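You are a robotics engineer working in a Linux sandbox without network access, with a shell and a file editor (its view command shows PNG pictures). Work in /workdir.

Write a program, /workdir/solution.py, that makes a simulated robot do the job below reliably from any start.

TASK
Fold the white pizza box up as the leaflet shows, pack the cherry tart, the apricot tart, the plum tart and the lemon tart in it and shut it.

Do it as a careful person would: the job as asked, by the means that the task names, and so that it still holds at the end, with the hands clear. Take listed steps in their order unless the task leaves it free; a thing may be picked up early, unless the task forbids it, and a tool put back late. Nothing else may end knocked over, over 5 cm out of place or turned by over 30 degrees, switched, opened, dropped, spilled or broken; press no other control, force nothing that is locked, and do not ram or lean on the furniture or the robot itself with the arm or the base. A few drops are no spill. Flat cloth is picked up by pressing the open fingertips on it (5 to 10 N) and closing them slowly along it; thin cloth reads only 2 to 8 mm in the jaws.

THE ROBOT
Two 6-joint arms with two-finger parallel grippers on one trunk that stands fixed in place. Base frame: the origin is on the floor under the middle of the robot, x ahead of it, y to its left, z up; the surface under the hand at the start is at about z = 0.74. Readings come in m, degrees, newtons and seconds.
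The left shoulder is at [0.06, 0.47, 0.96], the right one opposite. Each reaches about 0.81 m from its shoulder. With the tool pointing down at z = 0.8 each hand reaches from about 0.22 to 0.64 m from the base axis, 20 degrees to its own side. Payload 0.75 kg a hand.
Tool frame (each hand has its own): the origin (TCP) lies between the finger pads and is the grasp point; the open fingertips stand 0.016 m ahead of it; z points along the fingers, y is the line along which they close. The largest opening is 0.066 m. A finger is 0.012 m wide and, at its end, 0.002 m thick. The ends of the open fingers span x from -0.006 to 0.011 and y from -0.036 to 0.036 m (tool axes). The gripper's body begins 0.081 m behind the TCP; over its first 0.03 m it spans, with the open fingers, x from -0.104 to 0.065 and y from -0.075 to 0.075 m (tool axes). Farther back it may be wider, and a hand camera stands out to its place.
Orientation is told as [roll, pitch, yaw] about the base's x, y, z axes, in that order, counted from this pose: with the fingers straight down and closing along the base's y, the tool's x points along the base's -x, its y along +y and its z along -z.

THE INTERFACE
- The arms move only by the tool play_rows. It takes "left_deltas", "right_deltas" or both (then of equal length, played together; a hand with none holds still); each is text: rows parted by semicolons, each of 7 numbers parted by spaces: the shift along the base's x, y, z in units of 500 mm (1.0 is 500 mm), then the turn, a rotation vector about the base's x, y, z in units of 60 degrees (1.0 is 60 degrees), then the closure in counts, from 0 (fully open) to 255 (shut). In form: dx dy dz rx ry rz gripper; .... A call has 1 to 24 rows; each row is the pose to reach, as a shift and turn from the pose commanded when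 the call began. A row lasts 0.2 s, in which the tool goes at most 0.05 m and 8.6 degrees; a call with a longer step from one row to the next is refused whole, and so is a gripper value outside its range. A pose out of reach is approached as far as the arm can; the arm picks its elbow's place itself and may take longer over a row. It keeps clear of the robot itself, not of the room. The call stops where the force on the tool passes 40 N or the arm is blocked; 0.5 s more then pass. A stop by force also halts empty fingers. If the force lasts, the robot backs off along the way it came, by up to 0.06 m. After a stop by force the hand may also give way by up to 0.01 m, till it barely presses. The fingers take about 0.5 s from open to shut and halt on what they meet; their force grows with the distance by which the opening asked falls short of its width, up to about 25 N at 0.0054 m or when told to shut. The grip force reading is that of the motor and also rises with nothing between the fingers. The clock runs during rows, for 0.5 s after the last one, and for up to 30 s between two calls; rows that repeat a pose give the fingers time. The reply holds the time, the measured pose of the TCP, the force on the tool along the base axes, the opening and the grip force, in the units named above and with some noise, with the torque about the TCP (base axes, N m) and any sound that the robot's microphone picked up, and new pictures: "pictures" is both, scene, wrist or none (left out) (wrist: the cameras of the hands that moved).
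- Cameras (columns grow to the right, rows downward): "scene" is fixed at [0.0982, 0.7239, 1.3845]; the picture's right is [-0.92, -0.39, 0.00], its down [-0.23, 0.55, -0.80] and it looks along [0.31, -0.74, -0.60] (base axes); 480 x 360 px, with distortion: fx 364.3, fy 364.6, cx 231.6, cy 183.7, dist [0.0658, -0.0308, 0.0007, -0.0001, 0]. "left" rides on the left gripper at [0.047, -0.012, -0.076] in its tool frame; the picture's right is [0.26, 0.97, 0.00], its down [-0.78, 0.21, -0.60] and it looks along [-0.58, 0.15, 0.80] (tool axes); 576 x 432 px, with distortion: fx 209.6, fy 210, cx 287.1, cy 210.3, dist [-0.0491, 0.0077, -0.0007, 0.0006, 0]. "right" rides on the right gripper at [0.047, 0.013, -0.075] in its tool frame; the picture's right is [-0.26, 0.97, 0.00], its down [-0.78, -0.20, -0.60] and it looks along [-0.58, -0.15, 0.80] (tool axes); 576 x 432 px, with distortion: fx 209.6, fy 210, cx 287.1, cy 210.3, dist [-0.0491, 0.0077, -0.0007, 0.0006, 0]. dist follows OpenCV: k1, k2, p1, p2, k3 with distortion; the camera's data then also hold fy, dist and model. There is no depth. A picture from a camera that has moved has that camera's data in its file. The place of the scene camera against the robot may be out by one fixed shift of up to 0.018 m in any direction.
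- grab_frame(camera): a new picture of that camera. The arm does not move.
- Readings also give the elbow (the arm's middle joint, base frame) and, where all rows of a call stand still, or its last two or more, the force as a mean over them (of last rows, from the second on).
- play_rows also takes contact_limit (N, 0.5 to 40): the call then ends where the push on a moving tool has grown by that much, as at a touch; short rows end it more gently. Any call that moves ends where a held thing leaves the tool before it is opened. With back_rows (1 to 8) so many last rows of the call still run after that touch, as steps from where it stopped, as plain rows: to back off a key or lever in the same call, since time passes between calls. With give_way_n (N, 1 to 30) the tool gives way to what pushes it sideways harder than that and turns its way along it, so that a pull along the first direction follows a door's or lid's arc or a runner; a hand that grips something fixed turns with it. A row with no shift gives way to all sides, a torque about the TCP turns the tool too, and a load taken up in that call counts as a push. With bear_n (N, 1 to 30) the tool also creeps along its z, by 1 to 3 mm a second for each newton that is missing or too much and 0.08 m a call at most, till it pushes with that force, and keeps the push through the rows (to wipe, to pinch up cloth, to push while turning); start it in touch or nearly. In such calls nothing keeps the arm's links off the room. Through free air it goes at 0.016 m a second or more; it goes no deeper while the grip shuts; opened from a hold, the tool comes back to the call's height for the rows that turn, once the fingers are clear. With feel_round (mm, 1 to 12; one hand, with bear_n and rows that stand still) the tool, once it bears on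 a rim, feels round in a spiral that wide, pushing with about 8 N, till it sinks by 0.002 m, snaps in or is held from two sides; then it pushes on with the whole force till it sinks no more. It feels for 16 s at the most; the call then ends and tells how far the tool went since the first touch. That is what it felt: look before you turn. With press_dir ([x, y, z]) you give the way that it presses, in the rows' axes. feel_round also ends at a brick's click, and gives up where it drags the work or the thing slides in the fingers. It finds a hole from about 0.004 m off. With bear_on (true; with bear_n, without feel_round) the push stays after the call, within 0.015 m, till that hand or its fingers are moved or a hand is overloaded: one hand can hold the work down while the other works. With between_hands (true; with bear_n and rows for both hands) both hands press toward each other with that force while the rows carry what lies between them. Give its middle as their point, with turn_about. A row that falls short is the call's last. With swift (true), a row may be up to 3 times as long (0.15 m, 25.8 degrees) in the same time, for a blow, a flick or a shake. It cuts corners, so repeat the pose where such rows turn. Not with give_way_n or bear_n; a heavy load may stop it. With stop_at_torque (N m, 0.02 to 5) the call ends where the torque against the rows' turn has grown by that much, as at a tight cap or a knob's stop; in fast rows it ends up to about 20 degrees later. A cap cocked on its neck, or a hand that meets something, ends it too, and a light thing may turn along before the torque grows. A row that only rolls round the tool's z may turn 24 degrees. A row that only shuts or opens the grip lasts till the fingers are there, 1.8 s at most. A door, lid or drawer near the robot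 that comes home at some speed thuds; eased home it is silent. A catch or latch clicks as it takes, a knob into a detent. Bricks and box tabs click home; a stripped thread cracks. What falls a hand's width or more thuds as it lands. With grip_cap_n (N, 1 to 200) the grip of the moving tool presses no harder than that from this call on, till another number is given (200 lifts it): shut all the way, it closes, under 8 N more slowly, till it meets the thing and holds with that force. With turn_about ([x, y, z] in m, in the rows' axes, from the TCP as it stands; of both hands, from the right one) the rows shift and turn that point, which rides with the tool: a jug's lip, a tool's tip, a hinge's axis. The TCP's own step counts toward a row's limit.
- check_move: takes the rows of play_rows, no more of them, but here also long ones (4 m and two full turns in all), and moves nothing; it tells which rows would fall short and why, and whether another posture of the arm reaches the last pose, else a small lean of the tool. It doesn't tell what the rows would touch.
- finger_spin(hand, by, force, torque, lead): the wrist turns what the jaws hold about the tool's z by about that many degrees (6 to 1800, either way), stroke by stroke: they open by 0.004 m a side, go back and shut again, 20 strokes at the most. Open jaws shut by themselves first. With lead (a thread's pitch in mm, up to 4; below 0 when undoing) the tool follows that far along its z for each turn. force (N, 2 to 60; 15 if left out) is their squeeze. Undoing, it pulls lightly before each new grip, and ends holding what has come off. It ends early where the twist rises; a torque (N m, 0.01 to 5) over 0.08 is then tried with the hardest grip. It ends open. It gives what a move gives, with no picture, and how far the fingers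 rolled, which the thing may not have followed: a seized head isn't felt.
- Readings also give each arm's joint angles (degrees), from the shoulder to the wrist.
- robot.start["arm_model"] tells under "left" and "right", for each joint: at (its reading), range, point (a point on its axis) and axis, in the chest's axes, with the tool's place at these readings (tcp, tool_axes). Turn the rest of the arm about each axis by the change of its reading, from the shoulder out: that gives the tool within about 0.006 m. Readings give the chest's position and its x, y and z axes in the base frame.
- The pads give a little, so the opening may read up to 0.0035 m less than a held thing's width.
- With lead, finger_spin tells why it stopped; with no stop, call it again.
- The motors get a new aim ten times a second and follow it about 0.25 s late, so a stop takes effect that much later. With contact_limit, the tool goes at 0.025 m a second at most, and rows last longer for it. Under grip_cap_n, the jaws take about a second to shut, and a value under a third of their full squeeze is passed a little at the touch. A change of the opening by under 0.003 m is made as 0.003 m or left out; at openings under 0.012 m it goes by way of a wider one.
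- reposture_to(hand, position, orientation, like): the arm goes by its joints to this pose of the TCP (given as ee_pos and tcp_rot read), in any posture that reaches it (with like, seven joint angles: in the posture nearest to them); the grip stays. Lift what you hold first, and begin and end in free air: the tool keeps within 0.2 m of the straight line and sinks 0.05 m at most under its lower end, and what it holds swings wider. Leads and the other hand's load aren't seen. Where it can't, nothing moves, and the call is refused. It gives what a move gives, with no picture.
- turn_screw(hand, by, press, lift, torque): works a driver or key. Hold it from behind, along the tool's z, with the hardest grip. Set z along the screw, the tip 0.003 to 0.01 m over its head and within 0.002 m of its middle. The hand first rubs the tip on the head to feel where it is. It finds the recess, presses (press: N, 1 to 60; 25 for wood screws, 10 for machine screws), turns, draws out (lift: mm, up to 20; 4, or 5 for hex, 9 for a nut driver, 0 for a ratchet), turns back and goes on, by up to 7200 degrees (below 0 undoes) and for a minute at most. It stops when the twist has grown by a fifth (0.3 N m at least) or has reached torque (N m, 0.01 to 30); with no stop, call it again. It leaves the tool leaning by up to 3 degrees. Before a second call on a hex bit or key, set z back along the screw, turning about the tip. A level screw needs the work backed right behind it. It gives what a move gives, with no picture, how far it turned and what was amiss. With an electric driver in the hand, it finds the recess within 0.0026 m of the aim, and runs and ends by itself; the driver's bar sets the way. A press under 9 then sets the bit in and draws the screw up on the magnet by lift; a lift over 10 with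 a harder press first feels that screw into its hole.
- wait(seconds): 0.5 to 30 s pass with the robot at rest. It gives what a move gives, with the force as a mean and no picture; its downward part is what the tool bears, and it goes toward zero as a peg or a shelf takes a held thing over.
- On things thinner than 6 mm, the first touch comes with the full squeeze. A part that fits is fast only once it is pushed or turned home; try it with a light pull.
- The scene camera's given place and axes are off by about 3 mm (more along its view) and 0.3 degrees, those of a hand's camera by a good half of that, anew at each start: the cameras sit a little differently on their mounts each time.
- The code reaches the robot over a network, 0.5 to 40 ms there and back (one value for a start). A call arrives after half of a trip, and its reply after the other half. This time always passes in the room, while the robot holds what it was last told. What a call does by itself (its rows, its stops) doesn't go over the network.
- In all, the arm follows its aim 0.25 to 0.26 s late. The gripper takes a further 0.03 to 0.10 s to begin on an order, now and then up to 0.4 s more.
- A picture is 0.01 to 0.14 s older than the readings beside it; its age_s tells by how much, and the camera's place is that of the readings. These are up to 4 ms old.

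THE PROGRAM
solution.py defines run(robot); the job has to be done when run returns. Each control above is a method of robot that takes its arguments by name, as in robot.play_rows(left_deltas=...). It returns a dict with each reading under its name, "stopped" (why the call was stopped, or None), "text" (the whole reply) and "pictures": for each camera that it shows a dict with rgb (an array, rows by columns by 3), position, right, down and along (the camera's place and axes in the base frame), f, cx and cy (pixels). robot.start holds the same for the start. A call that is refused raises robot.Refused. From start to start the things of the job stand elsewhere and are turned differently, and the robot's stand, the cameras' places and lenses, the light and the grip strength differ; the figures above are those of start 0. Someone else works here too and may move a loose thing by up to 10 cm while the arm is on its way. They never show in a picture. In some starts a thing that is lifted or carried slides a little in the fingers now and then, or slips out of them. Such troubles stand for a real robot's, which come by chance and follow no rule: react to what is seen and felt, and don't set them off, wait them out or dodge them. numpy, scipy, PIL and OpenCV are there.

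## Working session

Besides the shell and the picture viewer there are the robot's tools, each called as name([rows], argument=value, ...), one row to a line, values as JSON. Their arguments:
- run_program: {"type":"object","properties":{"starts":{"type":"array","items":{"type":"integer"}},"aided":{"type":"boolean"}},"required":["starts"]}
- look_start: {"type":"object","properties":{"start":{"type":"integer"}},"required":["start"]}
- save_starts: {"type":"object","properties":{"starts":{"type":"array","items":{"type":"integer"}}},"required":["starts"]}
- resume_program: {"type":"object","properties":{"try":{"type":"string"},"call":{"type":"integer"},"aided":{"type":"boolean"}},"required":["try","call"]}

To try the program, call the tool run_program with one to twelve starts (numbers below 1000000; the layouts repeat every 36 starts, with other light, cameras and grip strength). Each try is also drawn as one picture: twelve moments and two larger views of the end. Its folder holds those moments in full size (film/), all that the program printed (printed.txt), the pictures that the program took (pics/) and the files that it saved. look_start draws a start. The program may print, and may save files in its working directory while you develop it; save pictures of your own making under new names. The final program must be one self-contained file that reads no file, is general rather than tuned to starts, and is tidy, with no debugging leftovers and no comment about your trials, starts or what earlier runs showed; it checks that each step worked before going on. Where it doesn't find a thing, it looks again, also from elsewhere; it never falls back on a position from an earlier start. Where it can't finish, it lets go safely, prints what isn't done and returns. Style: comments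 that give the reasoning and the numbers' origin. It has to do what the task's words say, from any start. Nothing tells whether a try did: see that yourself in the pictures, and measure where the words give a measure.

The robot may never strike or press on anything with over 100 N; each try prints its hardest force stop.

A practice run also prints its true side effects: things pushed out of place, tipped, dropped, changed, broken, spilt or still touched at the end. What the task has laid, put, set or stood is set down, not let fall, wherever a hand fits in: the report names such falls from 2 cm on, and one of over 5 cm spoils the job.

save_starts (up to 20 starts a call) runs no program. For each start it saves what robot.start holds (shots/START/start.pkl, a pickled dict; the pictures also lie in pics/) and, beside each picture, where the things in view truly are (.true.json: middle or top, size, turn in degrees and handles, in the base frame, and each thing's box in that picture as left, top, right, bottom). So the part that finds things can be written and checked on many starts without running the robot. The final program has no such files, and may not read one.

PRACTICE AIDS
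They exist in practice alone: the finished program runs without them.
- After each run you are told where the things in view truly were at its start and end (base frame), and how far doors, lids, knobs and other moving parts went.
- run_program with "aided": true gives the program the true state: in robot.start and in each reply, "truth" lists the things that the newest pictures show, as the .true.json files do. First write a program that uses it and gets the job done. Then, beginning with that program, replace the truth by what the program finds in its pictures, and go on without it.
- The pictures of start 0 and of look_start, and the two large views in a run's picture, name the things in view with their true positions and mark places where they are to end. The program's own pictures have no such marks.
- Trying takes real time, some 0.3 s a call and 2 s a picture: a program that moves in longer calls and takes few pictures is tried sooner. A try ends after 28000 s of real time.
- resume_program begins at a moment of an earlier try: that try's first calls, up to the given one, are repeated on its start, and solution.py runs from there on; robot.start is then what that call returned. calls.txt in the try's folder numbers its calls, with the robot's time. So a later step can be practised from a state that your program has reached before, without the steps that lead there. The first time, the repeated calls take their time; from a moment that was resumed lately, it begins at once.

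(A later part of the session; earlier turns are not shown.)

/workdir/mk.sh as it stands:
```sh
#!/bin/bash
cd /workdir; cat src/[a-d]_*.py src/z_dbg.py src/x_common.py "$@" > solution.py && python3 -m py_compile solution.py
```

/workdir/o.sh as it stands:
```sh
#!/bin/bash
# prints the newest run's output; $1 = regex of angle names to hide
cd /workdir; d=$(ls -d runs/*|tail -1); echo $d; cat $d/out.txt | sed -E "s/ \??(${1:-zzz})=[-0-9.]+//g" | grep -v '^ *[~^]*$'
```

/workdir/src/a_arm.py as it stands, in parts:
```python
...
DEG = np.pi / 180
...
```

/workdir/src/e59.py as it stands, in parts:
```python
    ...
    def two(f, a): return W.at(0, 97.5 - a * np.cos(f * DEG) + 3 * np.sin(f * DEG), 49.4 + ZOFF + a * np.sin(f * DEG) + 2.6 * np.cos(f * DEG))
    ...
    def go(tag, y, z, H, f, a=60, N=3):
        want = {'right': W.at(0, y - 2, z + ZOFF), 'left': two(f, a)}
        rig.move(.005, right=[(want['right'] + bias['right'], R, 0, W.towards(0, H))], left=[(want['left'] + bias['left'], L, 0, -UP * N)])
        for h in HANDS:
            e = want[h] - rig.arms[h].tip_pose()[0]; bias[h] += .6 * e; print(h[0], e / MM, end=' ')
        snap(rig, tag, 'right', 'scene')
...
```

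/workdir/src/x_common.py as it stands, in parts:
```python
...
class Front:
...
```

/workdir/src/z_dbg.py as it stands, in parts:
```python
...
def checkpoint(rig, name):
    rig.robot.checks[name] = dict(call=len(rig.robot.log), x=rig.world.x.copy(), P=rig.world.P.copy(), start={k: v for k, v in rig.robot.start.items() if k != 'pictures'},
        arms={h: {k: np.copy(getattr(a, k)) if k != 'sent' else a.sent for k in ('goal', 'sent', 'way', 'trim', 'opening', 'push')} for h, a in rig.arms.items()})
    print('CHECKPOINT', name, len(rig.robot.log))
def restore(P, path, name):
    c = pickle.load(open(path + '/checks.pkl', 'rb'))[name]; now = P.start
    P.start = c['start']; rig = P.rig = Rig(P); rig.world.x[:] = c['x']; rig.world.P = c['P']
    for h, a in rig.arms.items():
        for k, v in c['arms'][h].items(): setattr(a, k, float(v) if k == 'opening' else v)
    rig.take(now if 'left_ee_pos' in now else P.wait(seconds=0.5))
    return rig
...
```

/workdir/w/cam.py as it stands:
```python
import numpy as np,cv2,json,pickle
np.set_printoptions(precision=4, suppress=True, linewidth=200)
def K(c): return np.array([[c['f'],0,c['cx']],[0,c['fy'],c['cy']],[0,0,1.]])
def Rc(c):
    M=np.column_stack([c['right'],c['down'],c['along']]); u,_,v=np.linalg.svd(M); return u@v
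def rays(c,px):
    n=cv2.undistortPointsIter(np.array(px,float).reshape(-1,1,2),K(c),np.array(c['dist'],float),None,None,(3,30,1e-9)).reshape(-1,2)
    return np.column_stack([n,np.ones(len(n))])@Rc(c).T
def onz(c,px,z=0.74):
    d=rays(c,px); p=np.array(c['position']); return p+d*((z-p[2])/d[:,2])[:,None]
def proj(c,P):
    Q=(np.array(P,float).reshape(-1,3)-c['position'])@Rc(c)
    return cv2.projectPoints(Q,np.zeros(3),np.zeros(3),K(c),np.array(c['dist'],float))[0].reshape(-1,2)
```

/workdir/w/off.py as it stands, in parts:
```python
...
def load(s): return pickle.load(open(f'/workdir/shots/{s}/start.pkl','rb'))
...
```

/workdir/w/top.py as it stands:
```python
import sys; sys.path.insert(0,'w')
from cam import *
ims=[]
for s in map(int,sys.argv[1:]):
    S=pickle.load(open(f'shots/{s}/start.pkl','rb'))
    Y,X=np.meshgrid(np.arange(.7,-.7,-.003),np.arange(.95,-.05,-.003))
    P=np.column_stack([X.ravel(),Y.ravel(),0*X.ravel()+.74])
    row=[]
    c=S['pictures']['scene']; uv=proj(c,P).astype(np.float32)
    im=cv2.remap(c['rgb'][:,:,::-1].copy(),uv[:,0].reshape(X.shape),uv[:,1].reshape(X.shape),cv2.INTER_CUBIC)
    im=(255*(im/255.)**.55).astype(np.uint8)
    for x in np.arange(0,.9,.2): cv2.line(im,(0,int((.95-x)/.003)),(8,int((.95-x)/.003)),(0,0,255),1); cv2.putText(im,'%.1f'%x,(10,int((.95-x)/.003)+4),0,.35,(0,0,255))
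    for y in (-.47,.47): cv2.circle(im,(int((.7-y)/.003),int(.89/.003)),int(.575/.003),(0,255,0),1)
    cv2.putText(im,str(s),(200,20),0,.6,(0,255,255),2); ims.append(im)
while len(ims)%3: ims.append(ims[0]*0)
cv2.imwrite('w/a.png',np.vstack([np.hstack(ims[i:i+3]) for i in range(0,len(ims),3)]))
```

View /workdir/w/f1.png

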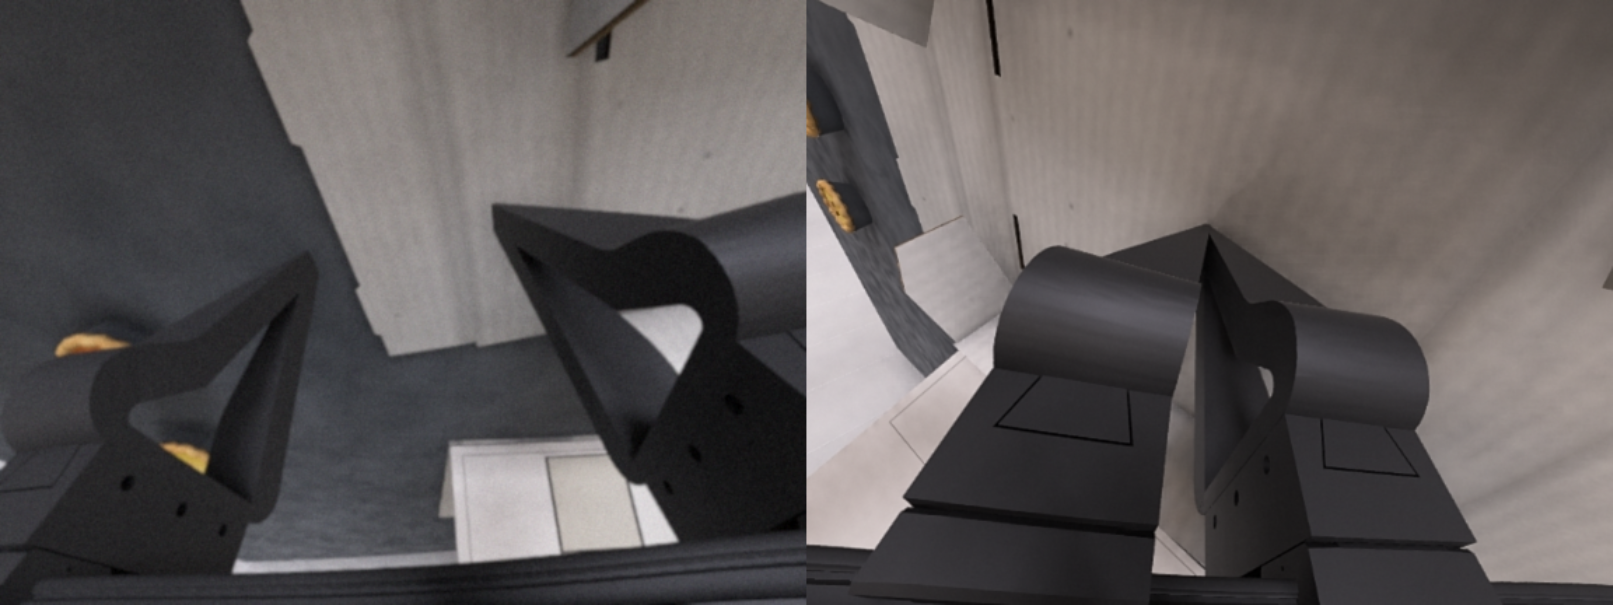

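```bash
cd /workdir
cat > src/e60.py <<'E'
def link(phi, sigma, r, d=36):
    top = np.interp(sigma, [66, 100, 130, 160, 180], [59, 83, 90, 95, 75])
    u = lambda a: np.array([-np.cos(a * DEG), np.sin(a * DEG)]); n = lambda a: -u(a + 90)
    o = np.array([0, 1.4]) + r * u(phi) + 1.4 * n(phi)
    i = np.array([0, 1.4]) + 48 * u(phi) + 6.8 * u(phi + top) + d * u(phi + sigma) + 1.4 * n(phi + sigma)
    return o, i
def experiment(P):
    rig = restore(P, '/workdir/runs/057_start8', 'flat'); W = rig.world
    F = Front(rig); F.bias[:] = .8, .2; F.N = 18
    def at(phi, s, r, push, sq=0): return two(*link(phi, s, r), push, sq)
    for k in range(2):
        F.go('e90', [at(86, s, 38, (2, 2)) for s in (100, 90)], gain=(.5, 0))
        F.go('e75', [at(86, s, 38, (4, 0)) for s in (82, 75)], gain=(.5, 0))
        F.go('e55', [at(86, s, 38, (4.5, 0)) for s in (65, 55)], gain=(.5, 0))
        F.go('s85', [at(86, s, 38, (2, 3)) for s in (66, 75, 85)], gain=(.5, 0))
        F.go('s105', [at(87, s, 38, (0, 5)) for s in (92, 100, 105)], gain=(.5, 0), pic=True)
    checkpoint(rig, 'flat')
    def at(s, f, d=36, sq=0):
        i = link(89, s, 40, d)[1]; return two(link(89, s, i[1] - 1.4)[0], i, (0, f), sq)
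    for s, f, d in ((120, 7, 36), (130, 7, 36), (140, 7, 37), (150, 6, 38), (160, 5, 40), (168, 4, 41)):
        F.go(f's{s}', [at(s - 5, f, d), at(s, f, d)], .005, gain=(.5, .2))
    checkpoint(rig, 's168'); print(F.bias)
E
./mk.sh src/e60.py
```

```text
(no output)
```

resume_program(try="057_start8", call=208, aided=true)

```text
start 8: the program ran to its end; ended at 303 s after 34 calls; force stops 0; side effects: tart box is still touched; tart box front is still touched; tart box inner is still touched; picture: runs/088_start8/film.png
truly, at the start (base frame, m): white pizza box middle [0.41, -0.125, 0.741], turned -2.0 degrees; cherry tart middle [0.361, 0.388, 0.751], turned -47.0 degrees; white pizza box inside top [0.41, -0.123, 0.743], turned -2.0 degrees; apricot tart middle [0.45, -0.415, 0.751], turned 57.0 degrees; plum tart middle [0.538, 0.393, 0.751], turned 169.0 degrees; lemon tart middle [0.56, -0.455, 0.751], turned -56.0 degrees; white pizza box inner wall middle [0.403, -0.3, 0.741], turned to 0.0 degrees (shut 90.0, open 0.0); white pizza box wall top middle [0.404, -0.273, 0.741], turned to -0.0 degrees (shut 90.0, open 0.0); white pizza box front wall middle [0.405, -0.246, 0.741], turned to -0.0 degrees (shut 90.0, open 0.0); white pizza box right front ear middle [0.52, -0.252, 0.741], turned to -0.0 degrees (shut 90.0, open 0.0); white pizza box left front ear middle [0.289, -0.243, 0.741], turned to -0.0 degrees (shut 90.0, open 0.0); white pizza box left back ear middle [0.299, -0.001, 0.741], turned to 0.0 degrees (shut 90.0, open 0.0); white pizza box left lid wing middle [0.313, 0.118, 0.741], turned to 0.0 degrees (shut 90.0, open 0.0); white pizza box back wall middle [0.414, -0.004, 0.741], turned to -0.0 degrees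 (shut 90.0, open 0.0); white pizza box lid middle [0.418, 0.111, 0.741], turned to 0.0 degrees (shut 90.0, open 0.0); white pizza box right side middle [0.525, -0.129, 0.741], turned to 0.0 degrees (shut 90.0, open 0.0)
truly, at the end (base frame, m): white pizza box middle [0.41, -0.055, 0.741], turned 1.0 degrees; cherry tart middle [0.361, 0.388, 0.751], turned -47.0 degrees; white pizza box inside top [0.41, -0.053, 0.743], turned 1.0 degrees; apricot tart middle [0.451, -0.415, 0.751], turned 57.0 degrees; plum tart middle [0.538, 0.393, 0.751], turned 169.0 degrees; lemon tart middle [0.56, -0.455, 0.751], turned -56.0 degrees; white pizza box inner wall middle [0.411, -0.137, 0.767], turned to 64.0 degrees (shut 90.0, open 0.0); white pizza box front wall middle [0.411, -0.152, 0.766], turned to 88.7 degrees (shut 90.0, open 0.0); white pizza box wall top middle [0.411, -0.149, 0.789], turned to 95.5 degrees (shut 90.0, open 0.0); white pizza box back wall middle [0.408, 0.066, 0.741], turned to 0.1 degrees (shut 90.0, open 0.0); white pizza box left back ear middle [0.343, 0.044, 0.765], turned to 74.9 degrees (shut 90.0, open 0.0); white pizza box left side middle [0.318, -0.056, 0.766], turned to 90.1 degrees (shut 90.0, open 0.0); white pizza box right back ear middle [0.474, 0.047, 0.765], turned to 73.2 degrees (shut 90.0, open 0.0); white pizza box right side middle [0.501, -0.054, 0.766], turned to 90.1 degrees (shut 90.0, open 0.0); white pizza box lid middle [0.407, 0.181, 0.742], turned to -0.1 degrees (shut 90.0, open 0.0); white pizza box left lid wing middle [0.301, 0.183, 0.742], turned to 0.2 degrees (shut 90.0, open 0.0)
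truly, parts that move: white pizza box inner wall turns from 90 (shut) to 0 (open) degrees: 0 at the start, 0 to 64 on the way, 64 at the end; white pizza box wall top turns from 90 (shut) to 0 (open) degrees: -0 at the start, -0 to 112.7 on the way, 95.5 at the end; white pizza box front wall turns from 90 (shut) to 0 (open) degrees: -0 at the start, -0.1 to 88.7 on the way, 88.7 at the end; white pizza box right front ear turns from 90 (shut) to 0 (open) degrees: -0 at the start, -11.4 to 140.9 on the way, 89.5 at the end; white pizza box left front ear turns from 90 (shut) to 0 (open) degrees: -0 at the start, -11.2 to 146.4 on the way, 89.5 at the end; white pizza box left back ear turns from 90 (shut) to 0 (open) degrees: 0 at the start, -11.4 to 145.1 on the way, 74.9 at the end; white pizza box left lid wing turns from 90 (shut) to 0 (open) degrees: 0 at the start, 0 to 0.2 on the way, 0.2 at the end; white pizza box back wall turns from 90 (shut) to 0 (open) degrees: -0 at the start, -0.6 to 0.2 on the way, 0.1 at the end
```

```bash
cd /workdir && ./o.sh 'be.|wing.' | sed -E 's/box\([^)]*\)//'
```

```text
runs/088_start8
e90 e [0.1 1. ] bias [0.9 0.2] w45.9 [ 0.  -2.7 -1.8] g 2.6 | 2 e90  front=85.1 top=78.5 inner=14.0 side+=86.5 fe+=91.5 side-=86.5 fe-=93.6
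e75 e [0.2 0.5] bias [1.  0.2] w49.0 [-1.8 -3.  -2.6] g 0.8 | 4 e75  front=85.0 top=65.6 inner=11.5 side+=85.2 fe+=89.2 side-=84.8 fe-=89.8
e55 e [-1.1 -1.5] bias [0.4 0.2] w49.3 [-1.5 -5.1 -0.6] g 1.1 | 6 e55  front=86.8 top=57.6 inner=10.3 side+=84.5 fe+=90.4 side-=84.2 fe-=90.8
s85 e [0.  0.9] bias [0.4 0.2] w45.9 [-2.3 -4.  -0.4] g 0.1 | 8 s85  front=86.2 top=72.3 inner=14.5 side+=85.5 fe+=92.4 side-=85.5 fe-=92.4
s105 e [1.3 1.3] bias [1.1 0.2] w42.8 [-3.4 -3.3  2.1] g 0.1 | 11 s105  front=85.4 top=89.8 inner=18.2 side+=89.2 fe+=89.3 side-=89.2 fe-=89.3
e90 e [0.8 1.9] bias [1.4 0.2] w46.5 [ 2.6  0.4 -2.6] g 1.6 | 13 e90  front=84.2 top=80.5 inner=14.3 side+=87.1 fe+=89.5 side-=87.1 fe-=89.6
e75 e [-0.9  0.4] bias [1.  0.2] w46.5 [ 0.8 -2.1 -3.8] g 1.7 | 15 e75  front=86.2 top=65.3 inner=11.5 side+=85.7 fe+=89.8 side-=85.5 fe-=90.0
e55 e [-1.8 -1.2] bias [0.1 0.2] w49.9 [ 2.3 -3.9  0. ] g 1.1 | 17 e55  front=87.1 top=57.1 inner=10.3 side+=84.0 fe+=91.2 side-=84.0 fe-=91.3
s85 e [-0.7 -0.4] bias [-0.2  0.2] w46.5 [-10.1  -7.5   1. ] g 0.1 | 19 s85  front=87.6 top=66.6 inner=17.4 side+=84.4 fe+=94.2 side-=84.4 fe-=94.2
s105 e [1.5 3.6] bias [0.5 0.2] w43.7 [-1.1 -1.8 -1.6] g 0.0 | 22 s105  front=86.5 top=92.2 inner=18.0 side+=89.2 fe+=89.4 side-=89.2 fe-=89.4
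CHECKPOINT flat 22
s120 e [1.5 3.3] bias [1.3 0.9] w40.6 [-1.6 -1.4  3.1] g 0.2 | 24 s120  front=87.8 top=97.4 inner=27.1 side+=90.1 fe+=90.0 side-=90.1 fe-=90.0
s130 e [0.9 5. ] bias [1.8 1.9] w36.6 [0.1 0.7 2.6] g 0.5 | 26 s130  front=88.2 top=97.5 inner=39.2 side+=90.1 fe+=89.5 side-=90.1 fe-=89.5
s140 e [-0.1  3. ] bias [1.7 2.5] w31.6 [0.9 0.6 2.1] g 2.3 | 28 s140  front=88.4 top=97.6 inner=46.8 side+=90.1 fe+=89.5 side-=90.1 fe-=89.5
s150 e [0.3 1.6] bias [1.9 2.8] w28.5 [2.2 2.9 0.2] g 1.2 | 30 s150  front=88.5 top=97.3 inner=53.8 side+=90.1 fe+=89.5 side-=90.1 fe-=89.5
s160 e [-0.2 -2.1] bias [1.7 2.4] w22.9 [7.6 8.4 5.4] g 8.9 | 32 s160  front=88.7 top=97.4 inner=61.3 side+=90.1 fe+=89.5 side-=90.1 fe-=89.5
s168 e [-0.4 -3.8] bias [1.6 1.6] w22.0 [-6.5 -5.   4.7] g 18.1 | 34 s168  front=88.7 top=95.5 inner=64.0 side+=90.1 fe+=89.5 side-=90.1 fe-=89.5
CHECKPOINT s168 34
[1.6 1.6]
```

```bash
cd /workdir; grep -l "035_start8\|034_start8\|036_start8" src/*.py; cat src/e19.py src/e20.py src/e21.py | cut -c1-220; cat runs/035_start8/out.txt | sed -E 's/ \??(be.|fe.|wing.|top|inner|back|lid|flap)=[-0-9.]+//g' | cut -c1-170; cat runs/036_start8/out.txt | cut -c1-200
```

```text
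src/e18.py
src/e19.py
src/e24.py
src/e25.py
src/e26.py
def experiment(P):
    rig = restore(P, '/workdir/runs/036_start8', 'front ears'); W = rig.world
    rig.move(left=[(W.at(0, 150, 100), ylean(W, -30), 0)])
    drag(rig, (.40, -.045), 0, {'right': (0, -30, 25), 'left': (0, 230, -20)}); sync(rig, 'left', 'right', 'scene')
    hold(rig, 'right', 0, -35, 25)
    for s in SIDES: sweep(rig, 'left', 'back', s, -30)
    unhold(rig, 'right'); sync(rig, 'left', 'right', 'scene')
    checkpoint(rig, 'ears')
    c = Crease(rig, 'right', (0, -144.6), (0, -1), -1); c.level = 5.5
    c.move(c.pose(0, 56, 66, rise=80), c.pose(0, 56, 66, rise=25), stride=.03); rig.learn('right'); sync(rig, 'right')
    first_bite(c, 54)
    checkpoint(rig, 'hem1')
def experiment(P):
    rig = restore(P, '/workdir/runs/037_start8', 'ears'); W = rig.world
    rig.move(left=[(W.at(0, 220, 130), ylean(W, -30), 0)])
    c = Crease(rig, 'right', (0, -151.4), (0, -1), -1); c.level = 5.5
    c.move(c.pose(0, 50, 60, rise=80), c.pose(0, 50, 60, rise=25), stride=.03); rig.learn('right'); sync(rig, 'right')
    first_bite(c, 47.6); second_bite(c, 47.6); d = deep_grip(c, 47.6)
    c.move(c.pose(12, 2, 0, 12, d), c.pose(0, 2, 0, 8, d), grip_cap_n=200); crep(c, 'creased')
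    hold(rig, 'left', 0, 40, -30, 20)
    def lifted(b, F):
        return front_pose(W, -(54.8 - d) * np.cos(b * DEG), 2.8 + (54.8 - d) * np.sin(b * DEG), max(0, b - 35), 0, 0, (F * np.sin(b * DEG), -F * np.cos(b * DEG)))
    c.move(*[lifted(b, min(b / 4, 3 + b / 15)) for b in range(0, 61, 10)]); crep(c, 'lifted')
    c.move(*[lifted(b, 0) for b in (45, 27)], stride=.01)
    p = lifted(27, 0); c.move((p[0], p[1], .03), (p[0], p[1], .03), (p[0] + UP * .07, p[1], .03), stride=.015); crep(c, 'free')
    checkpoint(rig, 'lifted')
def experiment(P):
    rig = restore(P, '/workdir/runs/039_start8', 'lifted'); W = rig.world
    hp, hR = rig.arms['left'].tip_pose(rig.arms['left'].goal)
    def go(tag, path, stride=.008):
        held = [(hp, hR, 0, -UP * 20 - .5 * (p[3] - UP * p[3][2])) for p in path[-1:]]
        if np.any(path[-1][3]):
            tracks = {'right': rig.track('right', path, stride)}; a = rig.arms['left']
            tracks['left'] = [(a.goal, 0, -UP * 20 - .5 * push * [1, 1, 0]) for _, _, push in tracks['right']]
            rig.play(tracks)
        else: rig.move(stride, right=path)
        print(tag, tips(rig, 'right'), force(rig, 'right'), force(rig, 'left'), P.log[-1]['rep']['right_finger_force']); snap(rig, tag, 'left', 'right')
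    go('out', [front_pose(W, -100, 110, -20, 66), front_pose(W, -110, 44, -62, 66)], .02); rig.learn('right')
    go('under', [front_pose(W, -62, 19, -62, 66), front_pose(W, -38, 14, -62, 66)])
    def arc(b):
        t = b * DEG; F = min(.3 * (b - 26), 4 + .115 * b)
        return front_pose(W, -40 * np.cos(t) - 1.4 * np.sin(t), 1.4 + 40 * np.sin(t) - 1.4 * np.cos(t), -62, 66, None, (F * np.sin(t), -F * np.cos(t)))
    go('arc', [arc(b) for b in range(30, 91, 6)])
    def roll(u): return front_pose(W, -1.4, 41.4, -62 * (1 - u), 52 - 7.5 * u, None, (13 - 8 * u, 10 * u))
    go('over', [roll(0)] * 3 + [roll(u) for u in (.1, .2, .3, .4, .5)])
    go('roll', [roll(u) for u in (.6, .7, .8, .9, 1)])
    checkpoint(rig, 'rolled')
    def down(g):
        u = (g - 18) / 72; g *= DEG; tt = (np.pi / 2 + g) / 2; tilt = 5 * min(1, 3 * u)
        y, z = 6.8 * np.sin(tt) + 40 * np.cos(g) + 1.4 * np.sin(g), 49.4 + 6.8 * np.cos(tt) - 40 * np.sin(g) + 1.4 * np.cos(g)
        return front_pose(W, -1.4, z + (y + 1.4) * np.sin(tilt * DEG), tilt, y + 1.4, y + 1.4 - 2 * u, (5 - 5 * u, 10))
    go('d45', [down(g) for g in (27, 36, 45)], .005)
    go('d70', [down(g) for g in (53, 61, 70)], .005)
    go('d90', [down(g) for g in (77, 84, 90)], .005)
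    p = down(90); go('pinch', [(p[0], p[1], 0, p[3])] * 4)
    checkpoint(rig, 'pinched')
    go('open', [(p[0], p[1], .02, p[3] * 0)] * 3)
t48 inset 4.7 z 5.5 w2.2 g 31.1 [-0.8  2.3 11.8] | 2 t48 box(410.0 -125.0 741.0 y-3.0 t0.0) front=0.4 side+=130.5
released inset 3.1 z 31.6 w23.9 g 0.1 [-13.3  -9.3  -0.1] | 4 released box(406.0 -126.0 741.0 y-3.0 t0.0) side+=68.1
shallow inset -5.8 z 32.8 w1.9 g 30.8 [1.9 3.  1.4] | 6 shallow box(413.0 -126.0 742.0 y-2.0 t0.0) side+=80.9
s48 inset 19.7 z 22.5 w1.9 g 30.9 [-2.2  4.1  6.3] | 8 s48 box(415.0 -126.0 741.0 y-3.0 t0.0) side+=136.8
s52 inset 20.6 z 21.4 w1.9 g 30.9 [ 1.2 -0.8  7.7] | 10 s52 box(415.0 -126.0 741.0 y-2.0 t0.0) side+=139.7
s56 inset 21.4 z 20.3 w2.2 g 31.0 [-4.1 -2.3 11. ] | 12 s56 box(415.0 -126.0 741.0 y-2.0 t0.0) side+=142.0
done inset 0.0 z 82.2 w23.9 g 0.1 [-10.2  -7.   -2.5] | 15 done box(415.0 -130.0 741.0 y-2.0 t0.0) side+=79.6
17 sync q0.63 off [-3.3  6.2] yaw-2.7 box(415.0 -130.0 741.0 y-2.0 t0.0) side+=79.6
CHECKPOINT far 17
19 sync q0.69 off [-1.7  5.9] yaw-2.1 box(415.0 -130.0 741.0 y-2.0 t0.0) ?side+=79.6
pinch inset 1.8 z 5.2 w48.0 g 11.2 [-2.2 -0.9 15.5] | 
a13 inset 2.0 z 5.4 w47.7 g 10.1 [-0.7 -1.8 19.6] | 
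a22 inset 0.6 z 5.6 w45.6 g 14.7 [-2.  -1.9 20.9] | 
a52 inset 1.3 z 7.3 w44.3 g 18.5 [ 2.   0.1 21.9] | 27 a52 box(417.0 -130.0 741.0 y-2.0 t0.0) side+=79.5 side-=54.5
open inset 0.2 z 5.0 w48.4 g 0.0 [-2.9 -2.  21.5] | 30 open box(416.0 -130.0 741.0 y-2.0 t0.0) ?side+=79.5 side-=22.3
pinch inset -0.1 z 4.8 w42.2 g 12.3 [ 1.8  3.5 24. ] | 
b52 inset 1.8 z 7.5 w39.7 g 15.1 [-1.9 -4.3 24.5] | 33 b52 box(416.0 -129.0 741.0 y-2.0 t0.0) side+=79.5 side-=75.6
open inset 0.4 z 5.1 w43.4 g 0.0 [ 4.   8.5 22. ] | 36 open box(415.0 -130.0 741.0 y-2.0 t0.0) ?side+=79.5 side-=36.5
deep inset -1.1 z 5.0 w2.2 g 18.9 [ 2.1  6.6 23.8] | 38 deep box(414.0 -130.0 741.0 y-2.0 t0.0) front=0.4 side+=79.3 side-=86.2
t48 inset 2.8 z 5.6 w2.2 g 30.5 [-7.1 -5.1 14.4] | 40 t48 box(416.0 -128.0 741.0 y-2.0 t0.0) front=0.3 side+=79.3 side-=129.9
released inset 4.0 z 29.0 w23.9 g 0.0 [ 0.  -0.5 -2. ] | 42 released box(419.0 -129.0 741.0 y-2.0 t0.0) side+=79.3 side-=67.7
shallow inset -2.9 z 30.8 w1.9 g 30.5 [ 1.4  3.7 -0.5] | 44 shallow box(416.0 -125.0 743.0 y-3.0 t1.0) front=0.3 side+=79.2 side-=80.4
s48 inset 17.7 z 20.6 w1.9 g 31.5 [6.4 4.  7.7] | 46 s48 box(413.0 -126.0 741.0 y-2.0 t0.0) side+=79.2 side-=137.2
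s52 inset 18.2 z 19.9 w1.9 g 31.0 [-2.5 -2.4  7.7] | 48 s52 box(413.0 -126.0 741.0 y-2.0 t0.0) side+=79.2 side-=139.6
s56 inset 18.9 z 19.1 w2.2 g 31.2 [-10.2  -8.8   9.4] | 50 s56 box(413.0 -126.0 741.0 y-2.0 t0.0) side+=79.2 side-=142.0
done inset 2.6 z 81.3 w23.9 g 0.0 [ 3.4  4.5 -1.7] | 53 done box(414.0 -126.0 741.0 y-2.0 t0.0) ?side+=79.2 side-=79.6
55 sync q0.94 off [-0.8  7.1] yaw-1.8 box(414.0 -126.0 741.0 y-2.0 t0.0) ?side+=79.2 side-=79.6
CHECKPOINT near 55
1  l tip [  0.3 123.  111.3] lag [0.3 3.  1.2] F [-1.   1.1 -0.8] w0.0 q [41. 39. 79. 48. 46. 16.]
1  r tip [ -60.4 -140.3  111.3] lag [-0.4 -0.3  1.3] F [-0.4 -0.9 -1.9] w0.0 q [ 25.   6. 127.  30.  39.  -1.]
3 sync q0.64 off [-0.4  5.9] yaw-1.8 box(414.0 -126.0 741.0 y-2.0 t0.0) ?side+=79.2 fe+=-0.9 be+=-1.0 side-=79.6 fe-=-0.9 be-=-1.0
6 hold l tip [ 1.4 35.6  7. ] lag [ 0.3 -0.1 -0.2] F [ 3.3 -2.6 16.3] w0.0 q [47. 62. 57. 49. 41. 19.]
8 swept r tip [-63.8 -62.6  25.8] lag [1.5 0.2 0.8] F [-0.7 -1.7 -2.2] w0.0 q [ 36.  25. 121.  44.  25.  -6.]
9 swept box(417.0 -126.0 741.0 y-1.0 t0.0) top=1.3 side+=79.2 fe+=-0.9 be+=-1.0 side-=75.6 fe-=146.4 be-=-1.0
11 rest box(417.0 -126.0 741.0 y-1.0 t0.0) top=1.3 side+=79.2 fe+=-0.9 be+=-1.0 side-=75.5 fe-=75.6 be-=-1.0
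13 swept r tip [ 65.9 -62.4  25.9] lag [0.6 0.4 0.9] F [ 0.9  2.1 -1.1] w0.0 q [27. 39. 93. 29. 40.  3.]
14 swept box(417.0 -126.0 741.0 y-1.0 t0.0) top=1.3 side+=75.4 fe+=140.9 be+=-1.0 side-=75.5 ?fe-=75.6 be-=-1.0
16 rest box(417.0 -126.0 741.0 y-1.0 t0.0) top=1.3 side+=75.1 fe+=73.7 be+=-1.0 side-=75.5 ?fe-=75.6 be-=-1.0
20 sync q0.70 off [-0.4  5.9] yaw-1.0 box(417.0 -126.0 741.0 y-1.0 t0.0) top=1.3 side+=75.1 fe+=73.7 be+=-1.0 side-=75.5 fe-=75.6 be-=-1.0
CHECKPOINT front ears 20
24 hold r tip [ -0.2 -35.4   5.8] lag [-0.   0.  -0.1] F [ 1.   0.7 14.2] w0.0 q [ 34.  36. 104.  36.  31.   0.]
26 swept l tip [-67.6  69.6  23.3] lag [ 1.3  3.3 -1.7] F [-1.1  2.7 -1.1] w0.0 q [51. 47. 82. 56. 32. 13.]
27 swept box(418.0 -125.0 741.0 y-1.0 t0.0) top=1.3 side+=75.1 fe+=73.6 ?be+=-1.0 side-=74.1 fe-=75.5 be-=145.9
29 rest box(418.0 -125.0 741.0 y-1.0 t0.0) top=1.3 side+=75.1 fe+=73.6 ?be+=-1.0 side-=74.1 fe-=75.5 be-=75.9
31 STOPPED stopped in row 10 (left hand): the force on the tool passed its limit at 40 N (the readings are from after the stop); the commanded pose is now the measured one
Traceback (most recent call last):
  File "solution.py", line 781, in run
    try: experiment(P)
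         ~~~~~~~~~~^^^
  File "solution.py", line 898, in experiment
    for s in SIDES: sweep(rig, 'left', 'back', s, -38)
                    ~~~~~^^^^^^^^^^^^^^^^^^^^^^^^^^^^^
  File "solution.py", line 885, in sweep
    rig.move(.012, **{hand: ear_path(W, end, s, r, np.linspace(-15, last, 11), R)}); show(rig, hand, 'swept'); snap(rig, 'swept', hand)
    ~~~~~~~~^^^^^^^^^^^^^^^^^^^^^^^^^^^^^^^^^^^^^^^^^^^^^^^^^^^^^^^^^^^^^^^^^^^^^^^
  File "solution.py", line 671, in move
    return self.play({hand: self.track(hand, path, stride) for hand, path in paths.items() if path}, **options)
           ~~~~~~~~~^^^^^^^^^^^^^^^^^^^^^^^^^^^^^^^^^^^^^^^^^^^^^^^^^^^^^^^^^^^^^^^^^^^^^^^^^^^^^^^^^^^^^^^^^^^
  File "solution.py", line 649, in play
    raise Halted(reply["stopped"] or "out of reach")
<run_path>.Halted: stopped in row 10 (left hand): the force on the tool passed its limit at 40 N (the readings are from after the stop); the commanded pose is now the measured one
```

```bash
cd /workdir && python3 w/top.py 0 1 2 3 4 5 6 7 9 && python3 - <<'E'
import json,glob,numpy as np
for s in range(36):
    T={}
    for f in glob.glob(f'shots/{s}/pics/*.true.json'):
        for t in json.load(open(f))['things']: T[t['name']]=t
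    b=T['white pizza box']
    print(s,'%.2f %.2f %4.0f'%(*b['centre'][:2],b['yaw']),' '.join('%s(%.2f %.2f)'%(n[0],*T[n+' tart']['centre'][:2]) if n+' tart' in T else n[0]+'?' for n in ('cherry','plum','apricot','lemon')),[ (n,t.get('centre'),t.get('yaw')) for n,t in T.items() if 'pizza' not in n and 'tart' not in n])
E
```

```text
0 0.39 0.02   28 c(0.42 0.37) p(0.51 0.34) a(0.36 -0.46) l(0.50 -0.33) []
1 0.45 0.03  -12 c(0.53 0.47) p(0.66 0.48) a(0.43 -0.37) l(0.67 -0.17) []
2 0.36 -0.07  -30 c(0.38 0.30) p(0.56 0.41) a(0.42 -0.36) l(0.58 -0.31) []
3 0.46 -0.01    8 c(0.58 0.37) p(0.63 0.46) a(0.48 -0.27) l(0.48 -0.39) []
4 0.50 -0.00    8 c(0.52 0.46) p(0.66 0.29) a(0.56 -0.36) l(0.61 -0.46) []
5 0.34 -0.01   35 c(0.24 0.40) p(0.38 0.45) a(0.34 -0.30) l(0.54 -0.21) []
6 0.36 -0.02   14 c(0.30 0.38) p(0.62 0.34) a(0.50 -0.39) l(0.58 -0.27) []
7 0.47 0.01 -176 c(0.40 0.38) p(0.54 0.28) a(0.30 -0.55) l(0.26 -0.22) []
8 0.41 -0.12   -2 c(0.36 0.39) p(0.54 0.39) a(0.45 -0.41) l(0.56 -0.46) []
9 0.47 -0.07   30 c(0.28 0.32) p(0.50 0.28) a(0.27 -0.45) l(0.57 -0.41) []
10 0.43 -0.05   10 c(0.44 0.39) p(0.68 0.24) a(0.43 -0.47) l(0.57 -0.39) []
11 0.33 -0.04   29 c(0.23 0.40) p(0.39 0.30) a(0.43 -0.35) l(0.34 -0.36) []
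12 0.41 -0.10   -6 c(0.41 0.34) p(0.60 0.32) a(0.29 -0.42) l(0.37 -0.41) []
13 0.48 -0.02   18 c(0.34 0.39) p(0.52 0.40) a(0.34 -0.41) l(0.42 -0.32) []
14 0.38 -0.10    9 c(0.34 0.33) p(0.49 0.30) a(0.33 -0.41) l(0.46 -0.40) []
15 0.46 0.10    8 c(0.43 0.54) p(0.61 0.50) a(0.50 -0.24) l(0.61 -0.35) []
16 0.33 -0.02    5 c(0.28 0.43) p(0.50 0.34) a(0.41 -0.32) l(0.31 -0.35) []
17 0.37 -0.10  -12 c(0.54 0.30) p(0.22 0.31) a(0.30 -0.39) l(0.55 -0.27) []
18 0.38 0.07   -1 c(0.45 0.53) p(0.61 0.41) a(0.43 -0.25) l(0.45 -0.41) []
19 0.43 -0.04   -7 c(0.33 0.38) p(0.54 0.38) a(0.41 -0.36) l(0.49 -0.32) []
20 0.38 0.03   32 c(0.39 0.39) p(0.43 0.31) a(0.44 -0.26) l(0.27 -0.36) []
21 0.43 -0.17   23 c(0.39 0.40) p(0.33 0.29) a(0.41 -0.47) l(0.58 -0.45) []
22 0.43 -0.05    6 c(0.50 0.41) p(0.36 0.40) a(0.32 -0.34) l(0.47 -0.28) []
23 0.38 -0.10   21 c(0.23 0.31) p(0.34 0.32) a(0.34 -0.45) l(0.57 -0.44) []
24 0.39 -0.05   18 c(0.40 0.37) p(0.55 0.29) a(0.41 -0.42) l(0.61 -0.41) []
25 0.38 -0.05    8 c(0.43 0.39) p(0.54 0.35) a(0.33 -0.45) l(0.65 -0.23) []
26 0.42 0.02  -14 c(0.26 0.31) p(0.28 0.43) a(0.31 -0.30) l(0.45 -0.41) []
27 0.43 -0.11   -6 c(0.44 0.49) p(0.37 0.33) a(0.56 -0.45) l(0.40 -0.38) []
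28 0.42 -0.06  -10 c(0.49 0.48) p(0.34 0.42) a(0.38 -0.37) l(0.63 -0.32) []
29 0.36 -0.09   24 c(0.36 0.33) p(0.55 0.29) a(0.34 -0.56) l(0.48 -0.46) []
30 0.33 0.09   -9 c(0.34 0.51) p(0.50 0.52) a(0.29 -0.37) l(0.35 -0.23) []
31 0.43 -0.06   18 c(0.53 0.36) p(0.31 0.40) a(0.29 -0.31) l(0.53 -0.36) []
32 0.40 -0.04  -20 c(0.57 0.39) p(0.36 0.36) a(0.26 -0.33) l(0.38 -0.42) []
33 0.40 0.07  -14 c(0.39 0.51) p(0.56 0.51) a(0.46 -0.26) l(0.60 -0.24) []
34 0.40 -0.01   27 c(0.44 0.47) p(0.51 0.32) a(0.33 -0.28) l(0.47 -0.33) []
35 0.47 -0.01   -1 c(0.33 0.42) p(0.65 0.42) a(0.42 -0.32) l(0.55 -0.35) []
```

View /workdir/w/a.png

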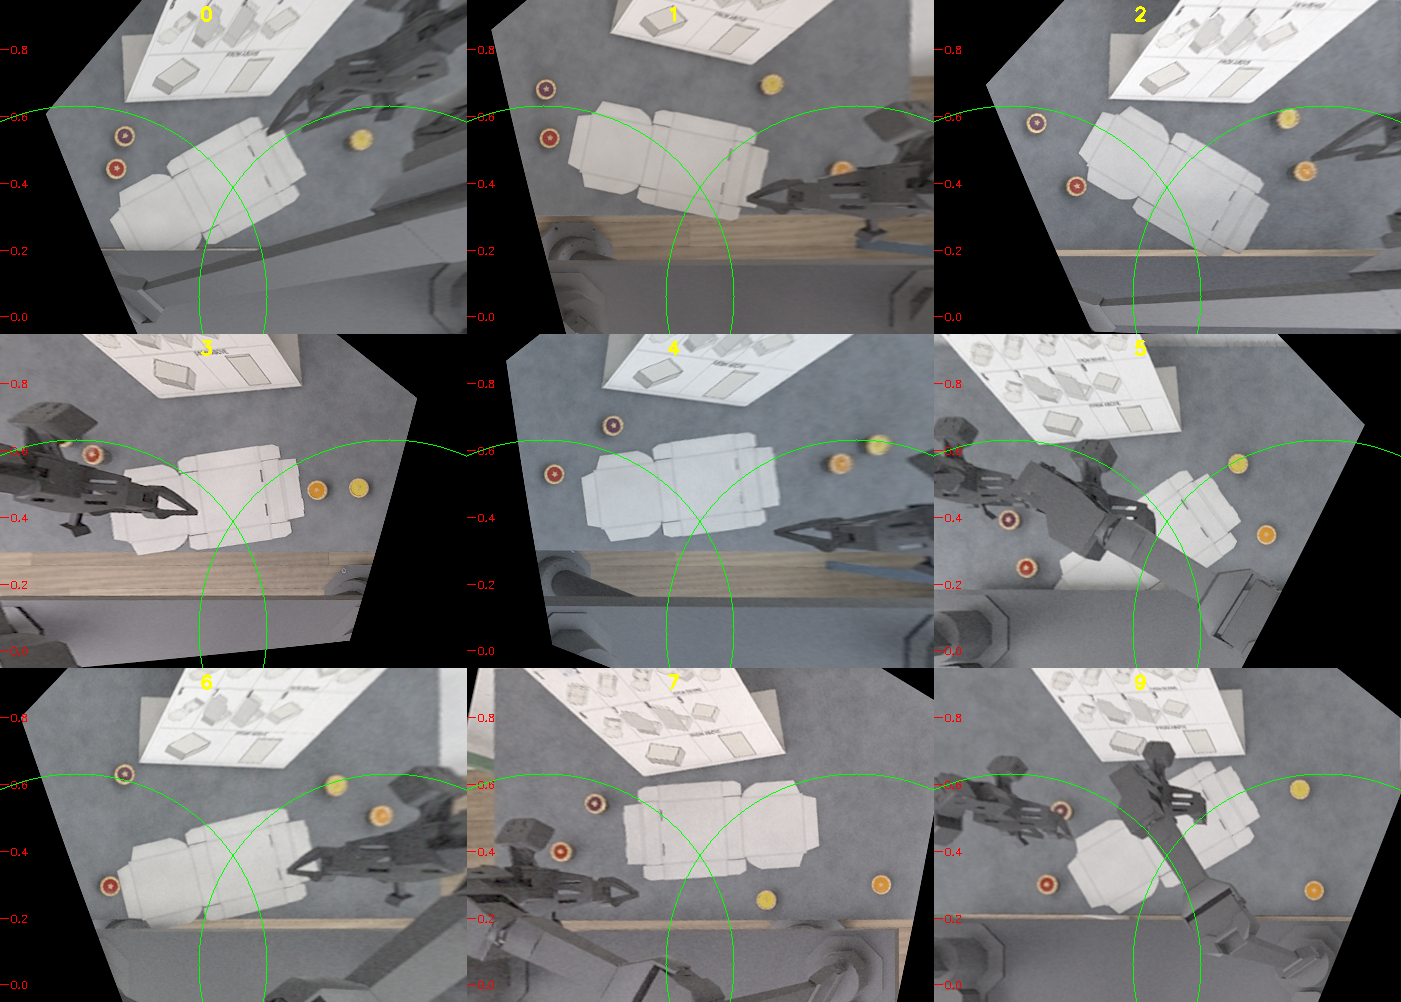

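```bash
cd /workdir && cat src/e17.py src/e18.py | cut -c1-220; cat w/cam.py | head -30; cat runs/084_start8/out.txt | sed -E 's/ \??(be.|fe.|wing.|top|inner|front|side.)=[-0-9.]+//g' | cut -c1-150
```

```text
def experiment(P):
    rig = restore(P, '/workdir/runs/026_start8', 'touch'); W = rig.world; a = rig.arms['right']
    s, y, L, X = 1, -60, 48, 91.5
    z0 = tips(rig, 'right')[1][2]
    def pose(tilt, d, w, ask, N=0, dz=0):   # d: inner fingertip from the hinge
        R = frame(W.towards(s * np.sin(tilt * DEG), 0, -np.cos(tilt * DEG)), W.towards(-1, 0, 0)); out = -s * R[:, 1]
        return W.at(s * (X - d), y, z0 + dz) + out * w * MM / 2, R, ask * MM, W.towards(0, 0, -N)
    def rep(tag):
        print(tag, tips(rig, 'right'), 'w%.1f' % (a.width / MM), P.log[-1]['rep']['right_finger_force'], force(rig, 'right')); snap(rig, tag, 'right')
    N = 22
    rig.move(stride=.004, right=[pose(-2.8, 15, 66, 66, 0, 6), pose(-2.8, 3.5, 50, 60, 0, 6), pose(-2.8, 3.5, 50, 60, 0, 6), pose(-2.8, 3.5, 50, 60, 0, 0), pose(-2.8, 3.5, 50, 60, 6, 0)]); rep('touch')
    rig.move(right=[pose(-2.8, 3.5, 50, 55, 6), pose(-2.8, 3.5, 50, 50, 6), pose(-2.8, 3.5, 50, 50, 6)]); rep('close')
    d = X - tips(rig, 'right')[1][0]
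    rig.move(right=[pose(-2.8, d, 50, 50, N)]); rep('press')
    rig.move(grip_cap_n=12, right=[pose(-2.8, d, 50, 0, N)] * 5); rep('pinch')
    for tilt, cap in ((6, 12), (13, 13), (20, 17), (30, 20), (40, 22), (50, 22)):
        d = X - tips(rig, 'right')[1][0]
        rig.move(stride=.005, grip_cap_n=cap, right=[pose(tilt, d, a.width / MM, 0, N)]); rep(f't{tilt}')
        if a.width < .04: return
    checkpoint(rig, 'end')
def experiment(P):
    rig = restore(P, '/workdir/runs/034_start8', 'deep'); W = rig.world
    c = Crease(rig, 'right', (91.5, -60), (1, 0), -1); c.level = 5.8
    overbend(c, 1.8, 48)
    sync(rig, 'right', 'scene')
    checkpoint(rig, 'far')
    c = Crease(rig, 'right', (-91.5, -20), (-1, 0), 1); c.level = 5.8
    c.move(c.pose(0, 50, 60, rise=80), c.pose(0, 50, 60, rise=25), stride=.03); rig.learn('right'); sync(rig, 'right')
    first_bite(c, 48); second_bite(c, 48); d = deep_grip(c, 48); overbend(c, d, 48)
    sync(rig, 'right', 'scene')
    checkpoint(rig, 'near')
import numpy as np,cv2,json,pickle
np.set_printoptions(precision=4, suppress=True, linewidth=200)
def K(c): return np.array([[c['f'],0,c['cx']],[0,c['fy'],c['cy']],[0,0,1.]])
def Rc(c):
    M=np.column_stack([c['right'],c['down'],c['along']]); u,_,v=np.linalg.svd(M); return u@v
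def rays(c,px):
    n=cv2.undistortPointsIter(np.array(px,float).reshape(-1,1,2),K(c),np.array(c['dist'],float),None,None,(3,30,1e-9)).reshape(-1,2)
    return np.column_stack([n,np.ones(len(n))])@Rc(c).T
def onz(c,px,z=0.74):
    d=rays(c,px); p=np.array(c['position']); return p+d*((z-p[2])/d[:,2])[:,None]
def proj(c,P):
    Q=(np.array(P,float).reshape(-1,3)-c['position'])@Rc(c)
    return cv2.projectPoints(Q,np.zeros(3),np.zeros(3),K(c),np.array(c['dist'],float))[0].reshape(-1,2)
2 sync q0.86 off [-1.5  5.9] yaw-2.7 box(413.0 -55.0 742.0 y-3.0 t0.0) flap=0.9
pinch inset 4.5 z 5.8 w42.8 g 12.0 [ 3.7  0.7 17.7] | 
a13 inset 4.5 z 6.0 w42.2 g 12.2 [-0.4  1.7 18.4] | 
a22 inset -0.4 z 6.6 w37.2 g 14.3 [-8.   8.4 16.9] | 
a28 inset -0.1 z 6.6 w36.9 g 17.6 [-5.8  5.1 16.7] | 
a52 inset 0.3 z 7.8 w36.0 g 17.4 [-2.6  1.4 17.8] | 11 a52 box(413.0 -56.0 742.0 y-3.0 t0.0) flap=56.3
open inset 4.1 z 5.4 w44.6 g 0.1 [-3.4  1.5 19.2] | 14 open box(413.0 -58.0 742.0 y-3.0 t0.0) flap=25.6
pinch inset 3.7 z 5.7 w36.0 g 11.7 [ 4.7 -3.4 17.2] | 
b52 inset 2.6 z 11.9 w26.7 g 14.1 [-10.7   5.9  19.5] | 17 b52 box(413.0 -57.0 742.0 y-3.0 t0.0) flap=84.1
open inset 5.9 z 5.4 w40.3 g 0.1 [-9.   4.1 22.2] | 20 open box(414.0 -61.0 742.0 y-3.0 t0.0) flap=40.5
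deep inset 3.2 z 5.7 w2.2 g 19.1 [-3.8  2.8 15.7] | 22 deep box(415.0 -57.0 742.0 y-3.0 t0.0) flap=86.4
released inset -27.8 z 78.3 w24.2 g 0.1 [ 0.3  0.  -2.1] | 24 released box(415.0 -58.0 742.0 y-3.0 t0.0) flap=47.1
26 sync q0.55 off [-0.   4.7] yaw-3.4 box(415.0 -58.0 742.0 y-3.0 t0.0) flap=47.1
CHECKPOINT flap 26
29 hold r tip [ 2.3 41.6  7. ] lag [ 0.   0.2 -0.1] F [2.9 1.5 8.1] w0.0 q [45. 47. 85. 44. 29.  8.]
33 lift box(415.0 -57.0 742.0 y-3.0 t0.0) back=66.1 lid=4.1 flap=47.0
36 free box(415.0 -57.0 741.0 y-3.0 t0.0) back=18.2 ?lid=4.1 ?flap=47.0
40 up box(415.0 -57.0 741.0 y-3.0 t0.0) back=90.5 lid=18.9 flap=46.9
45 sync q0.41 off [-0.6  6.3] yaw-2.3 box(415.0 -57.0 741.0 y-3.0 t0.0) back=32.9 lid=4.2 flap=46.9
CHECKPOINT open 45
moved
g 8.0 0.0462
g 2.5 0.0471
g 0.8 0.0459
g 4.6 0.0465
g 2.1 0.0508
g 8.6 0.045
g 1.5 0.0459
g 4.1 0.0462
CHECKPOINT packed 97
104 sync q0.79 off [0.2 6.5] yaw-2.8 box(414.0 -59.0 741.0 y-3.0 t0.0) back=90.5 lid=58.4 flap=46.6
CHECKPOINT f30 104
```

```bash
cd /workdir && python3 - <<'E'
import pickle,numpy as np,cv2
def pics(run,calls):
    L=pickle.load(open(f'runs/{run}_start8/log.pkl','rb'))['log']; out=[]
    for c in calls:
        k=c-1
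        while not L[k]['rep'].get('pictures') or 'scene' in L[k]['rep']['pictures']: k+=1
        im=list(L[k]['rep']['pictures'].values())[0]['rgb'].copy(); cv2.putText(im,f'{run} {k+1}',(3,14),0,.5,(255,255,0),1); out.append(im)
    return out
ims=pics('036',[3,16])+pics('067',[30])+pics('056',[41])+pics('065',[77])+pics('035',[54])
cv2.imwrite('w/f1.png',np.vstack([np.hstack(ims[:3]),np.hstack(ims[3:])])[:,:,::-1])
E
```

```text
(no output)
```

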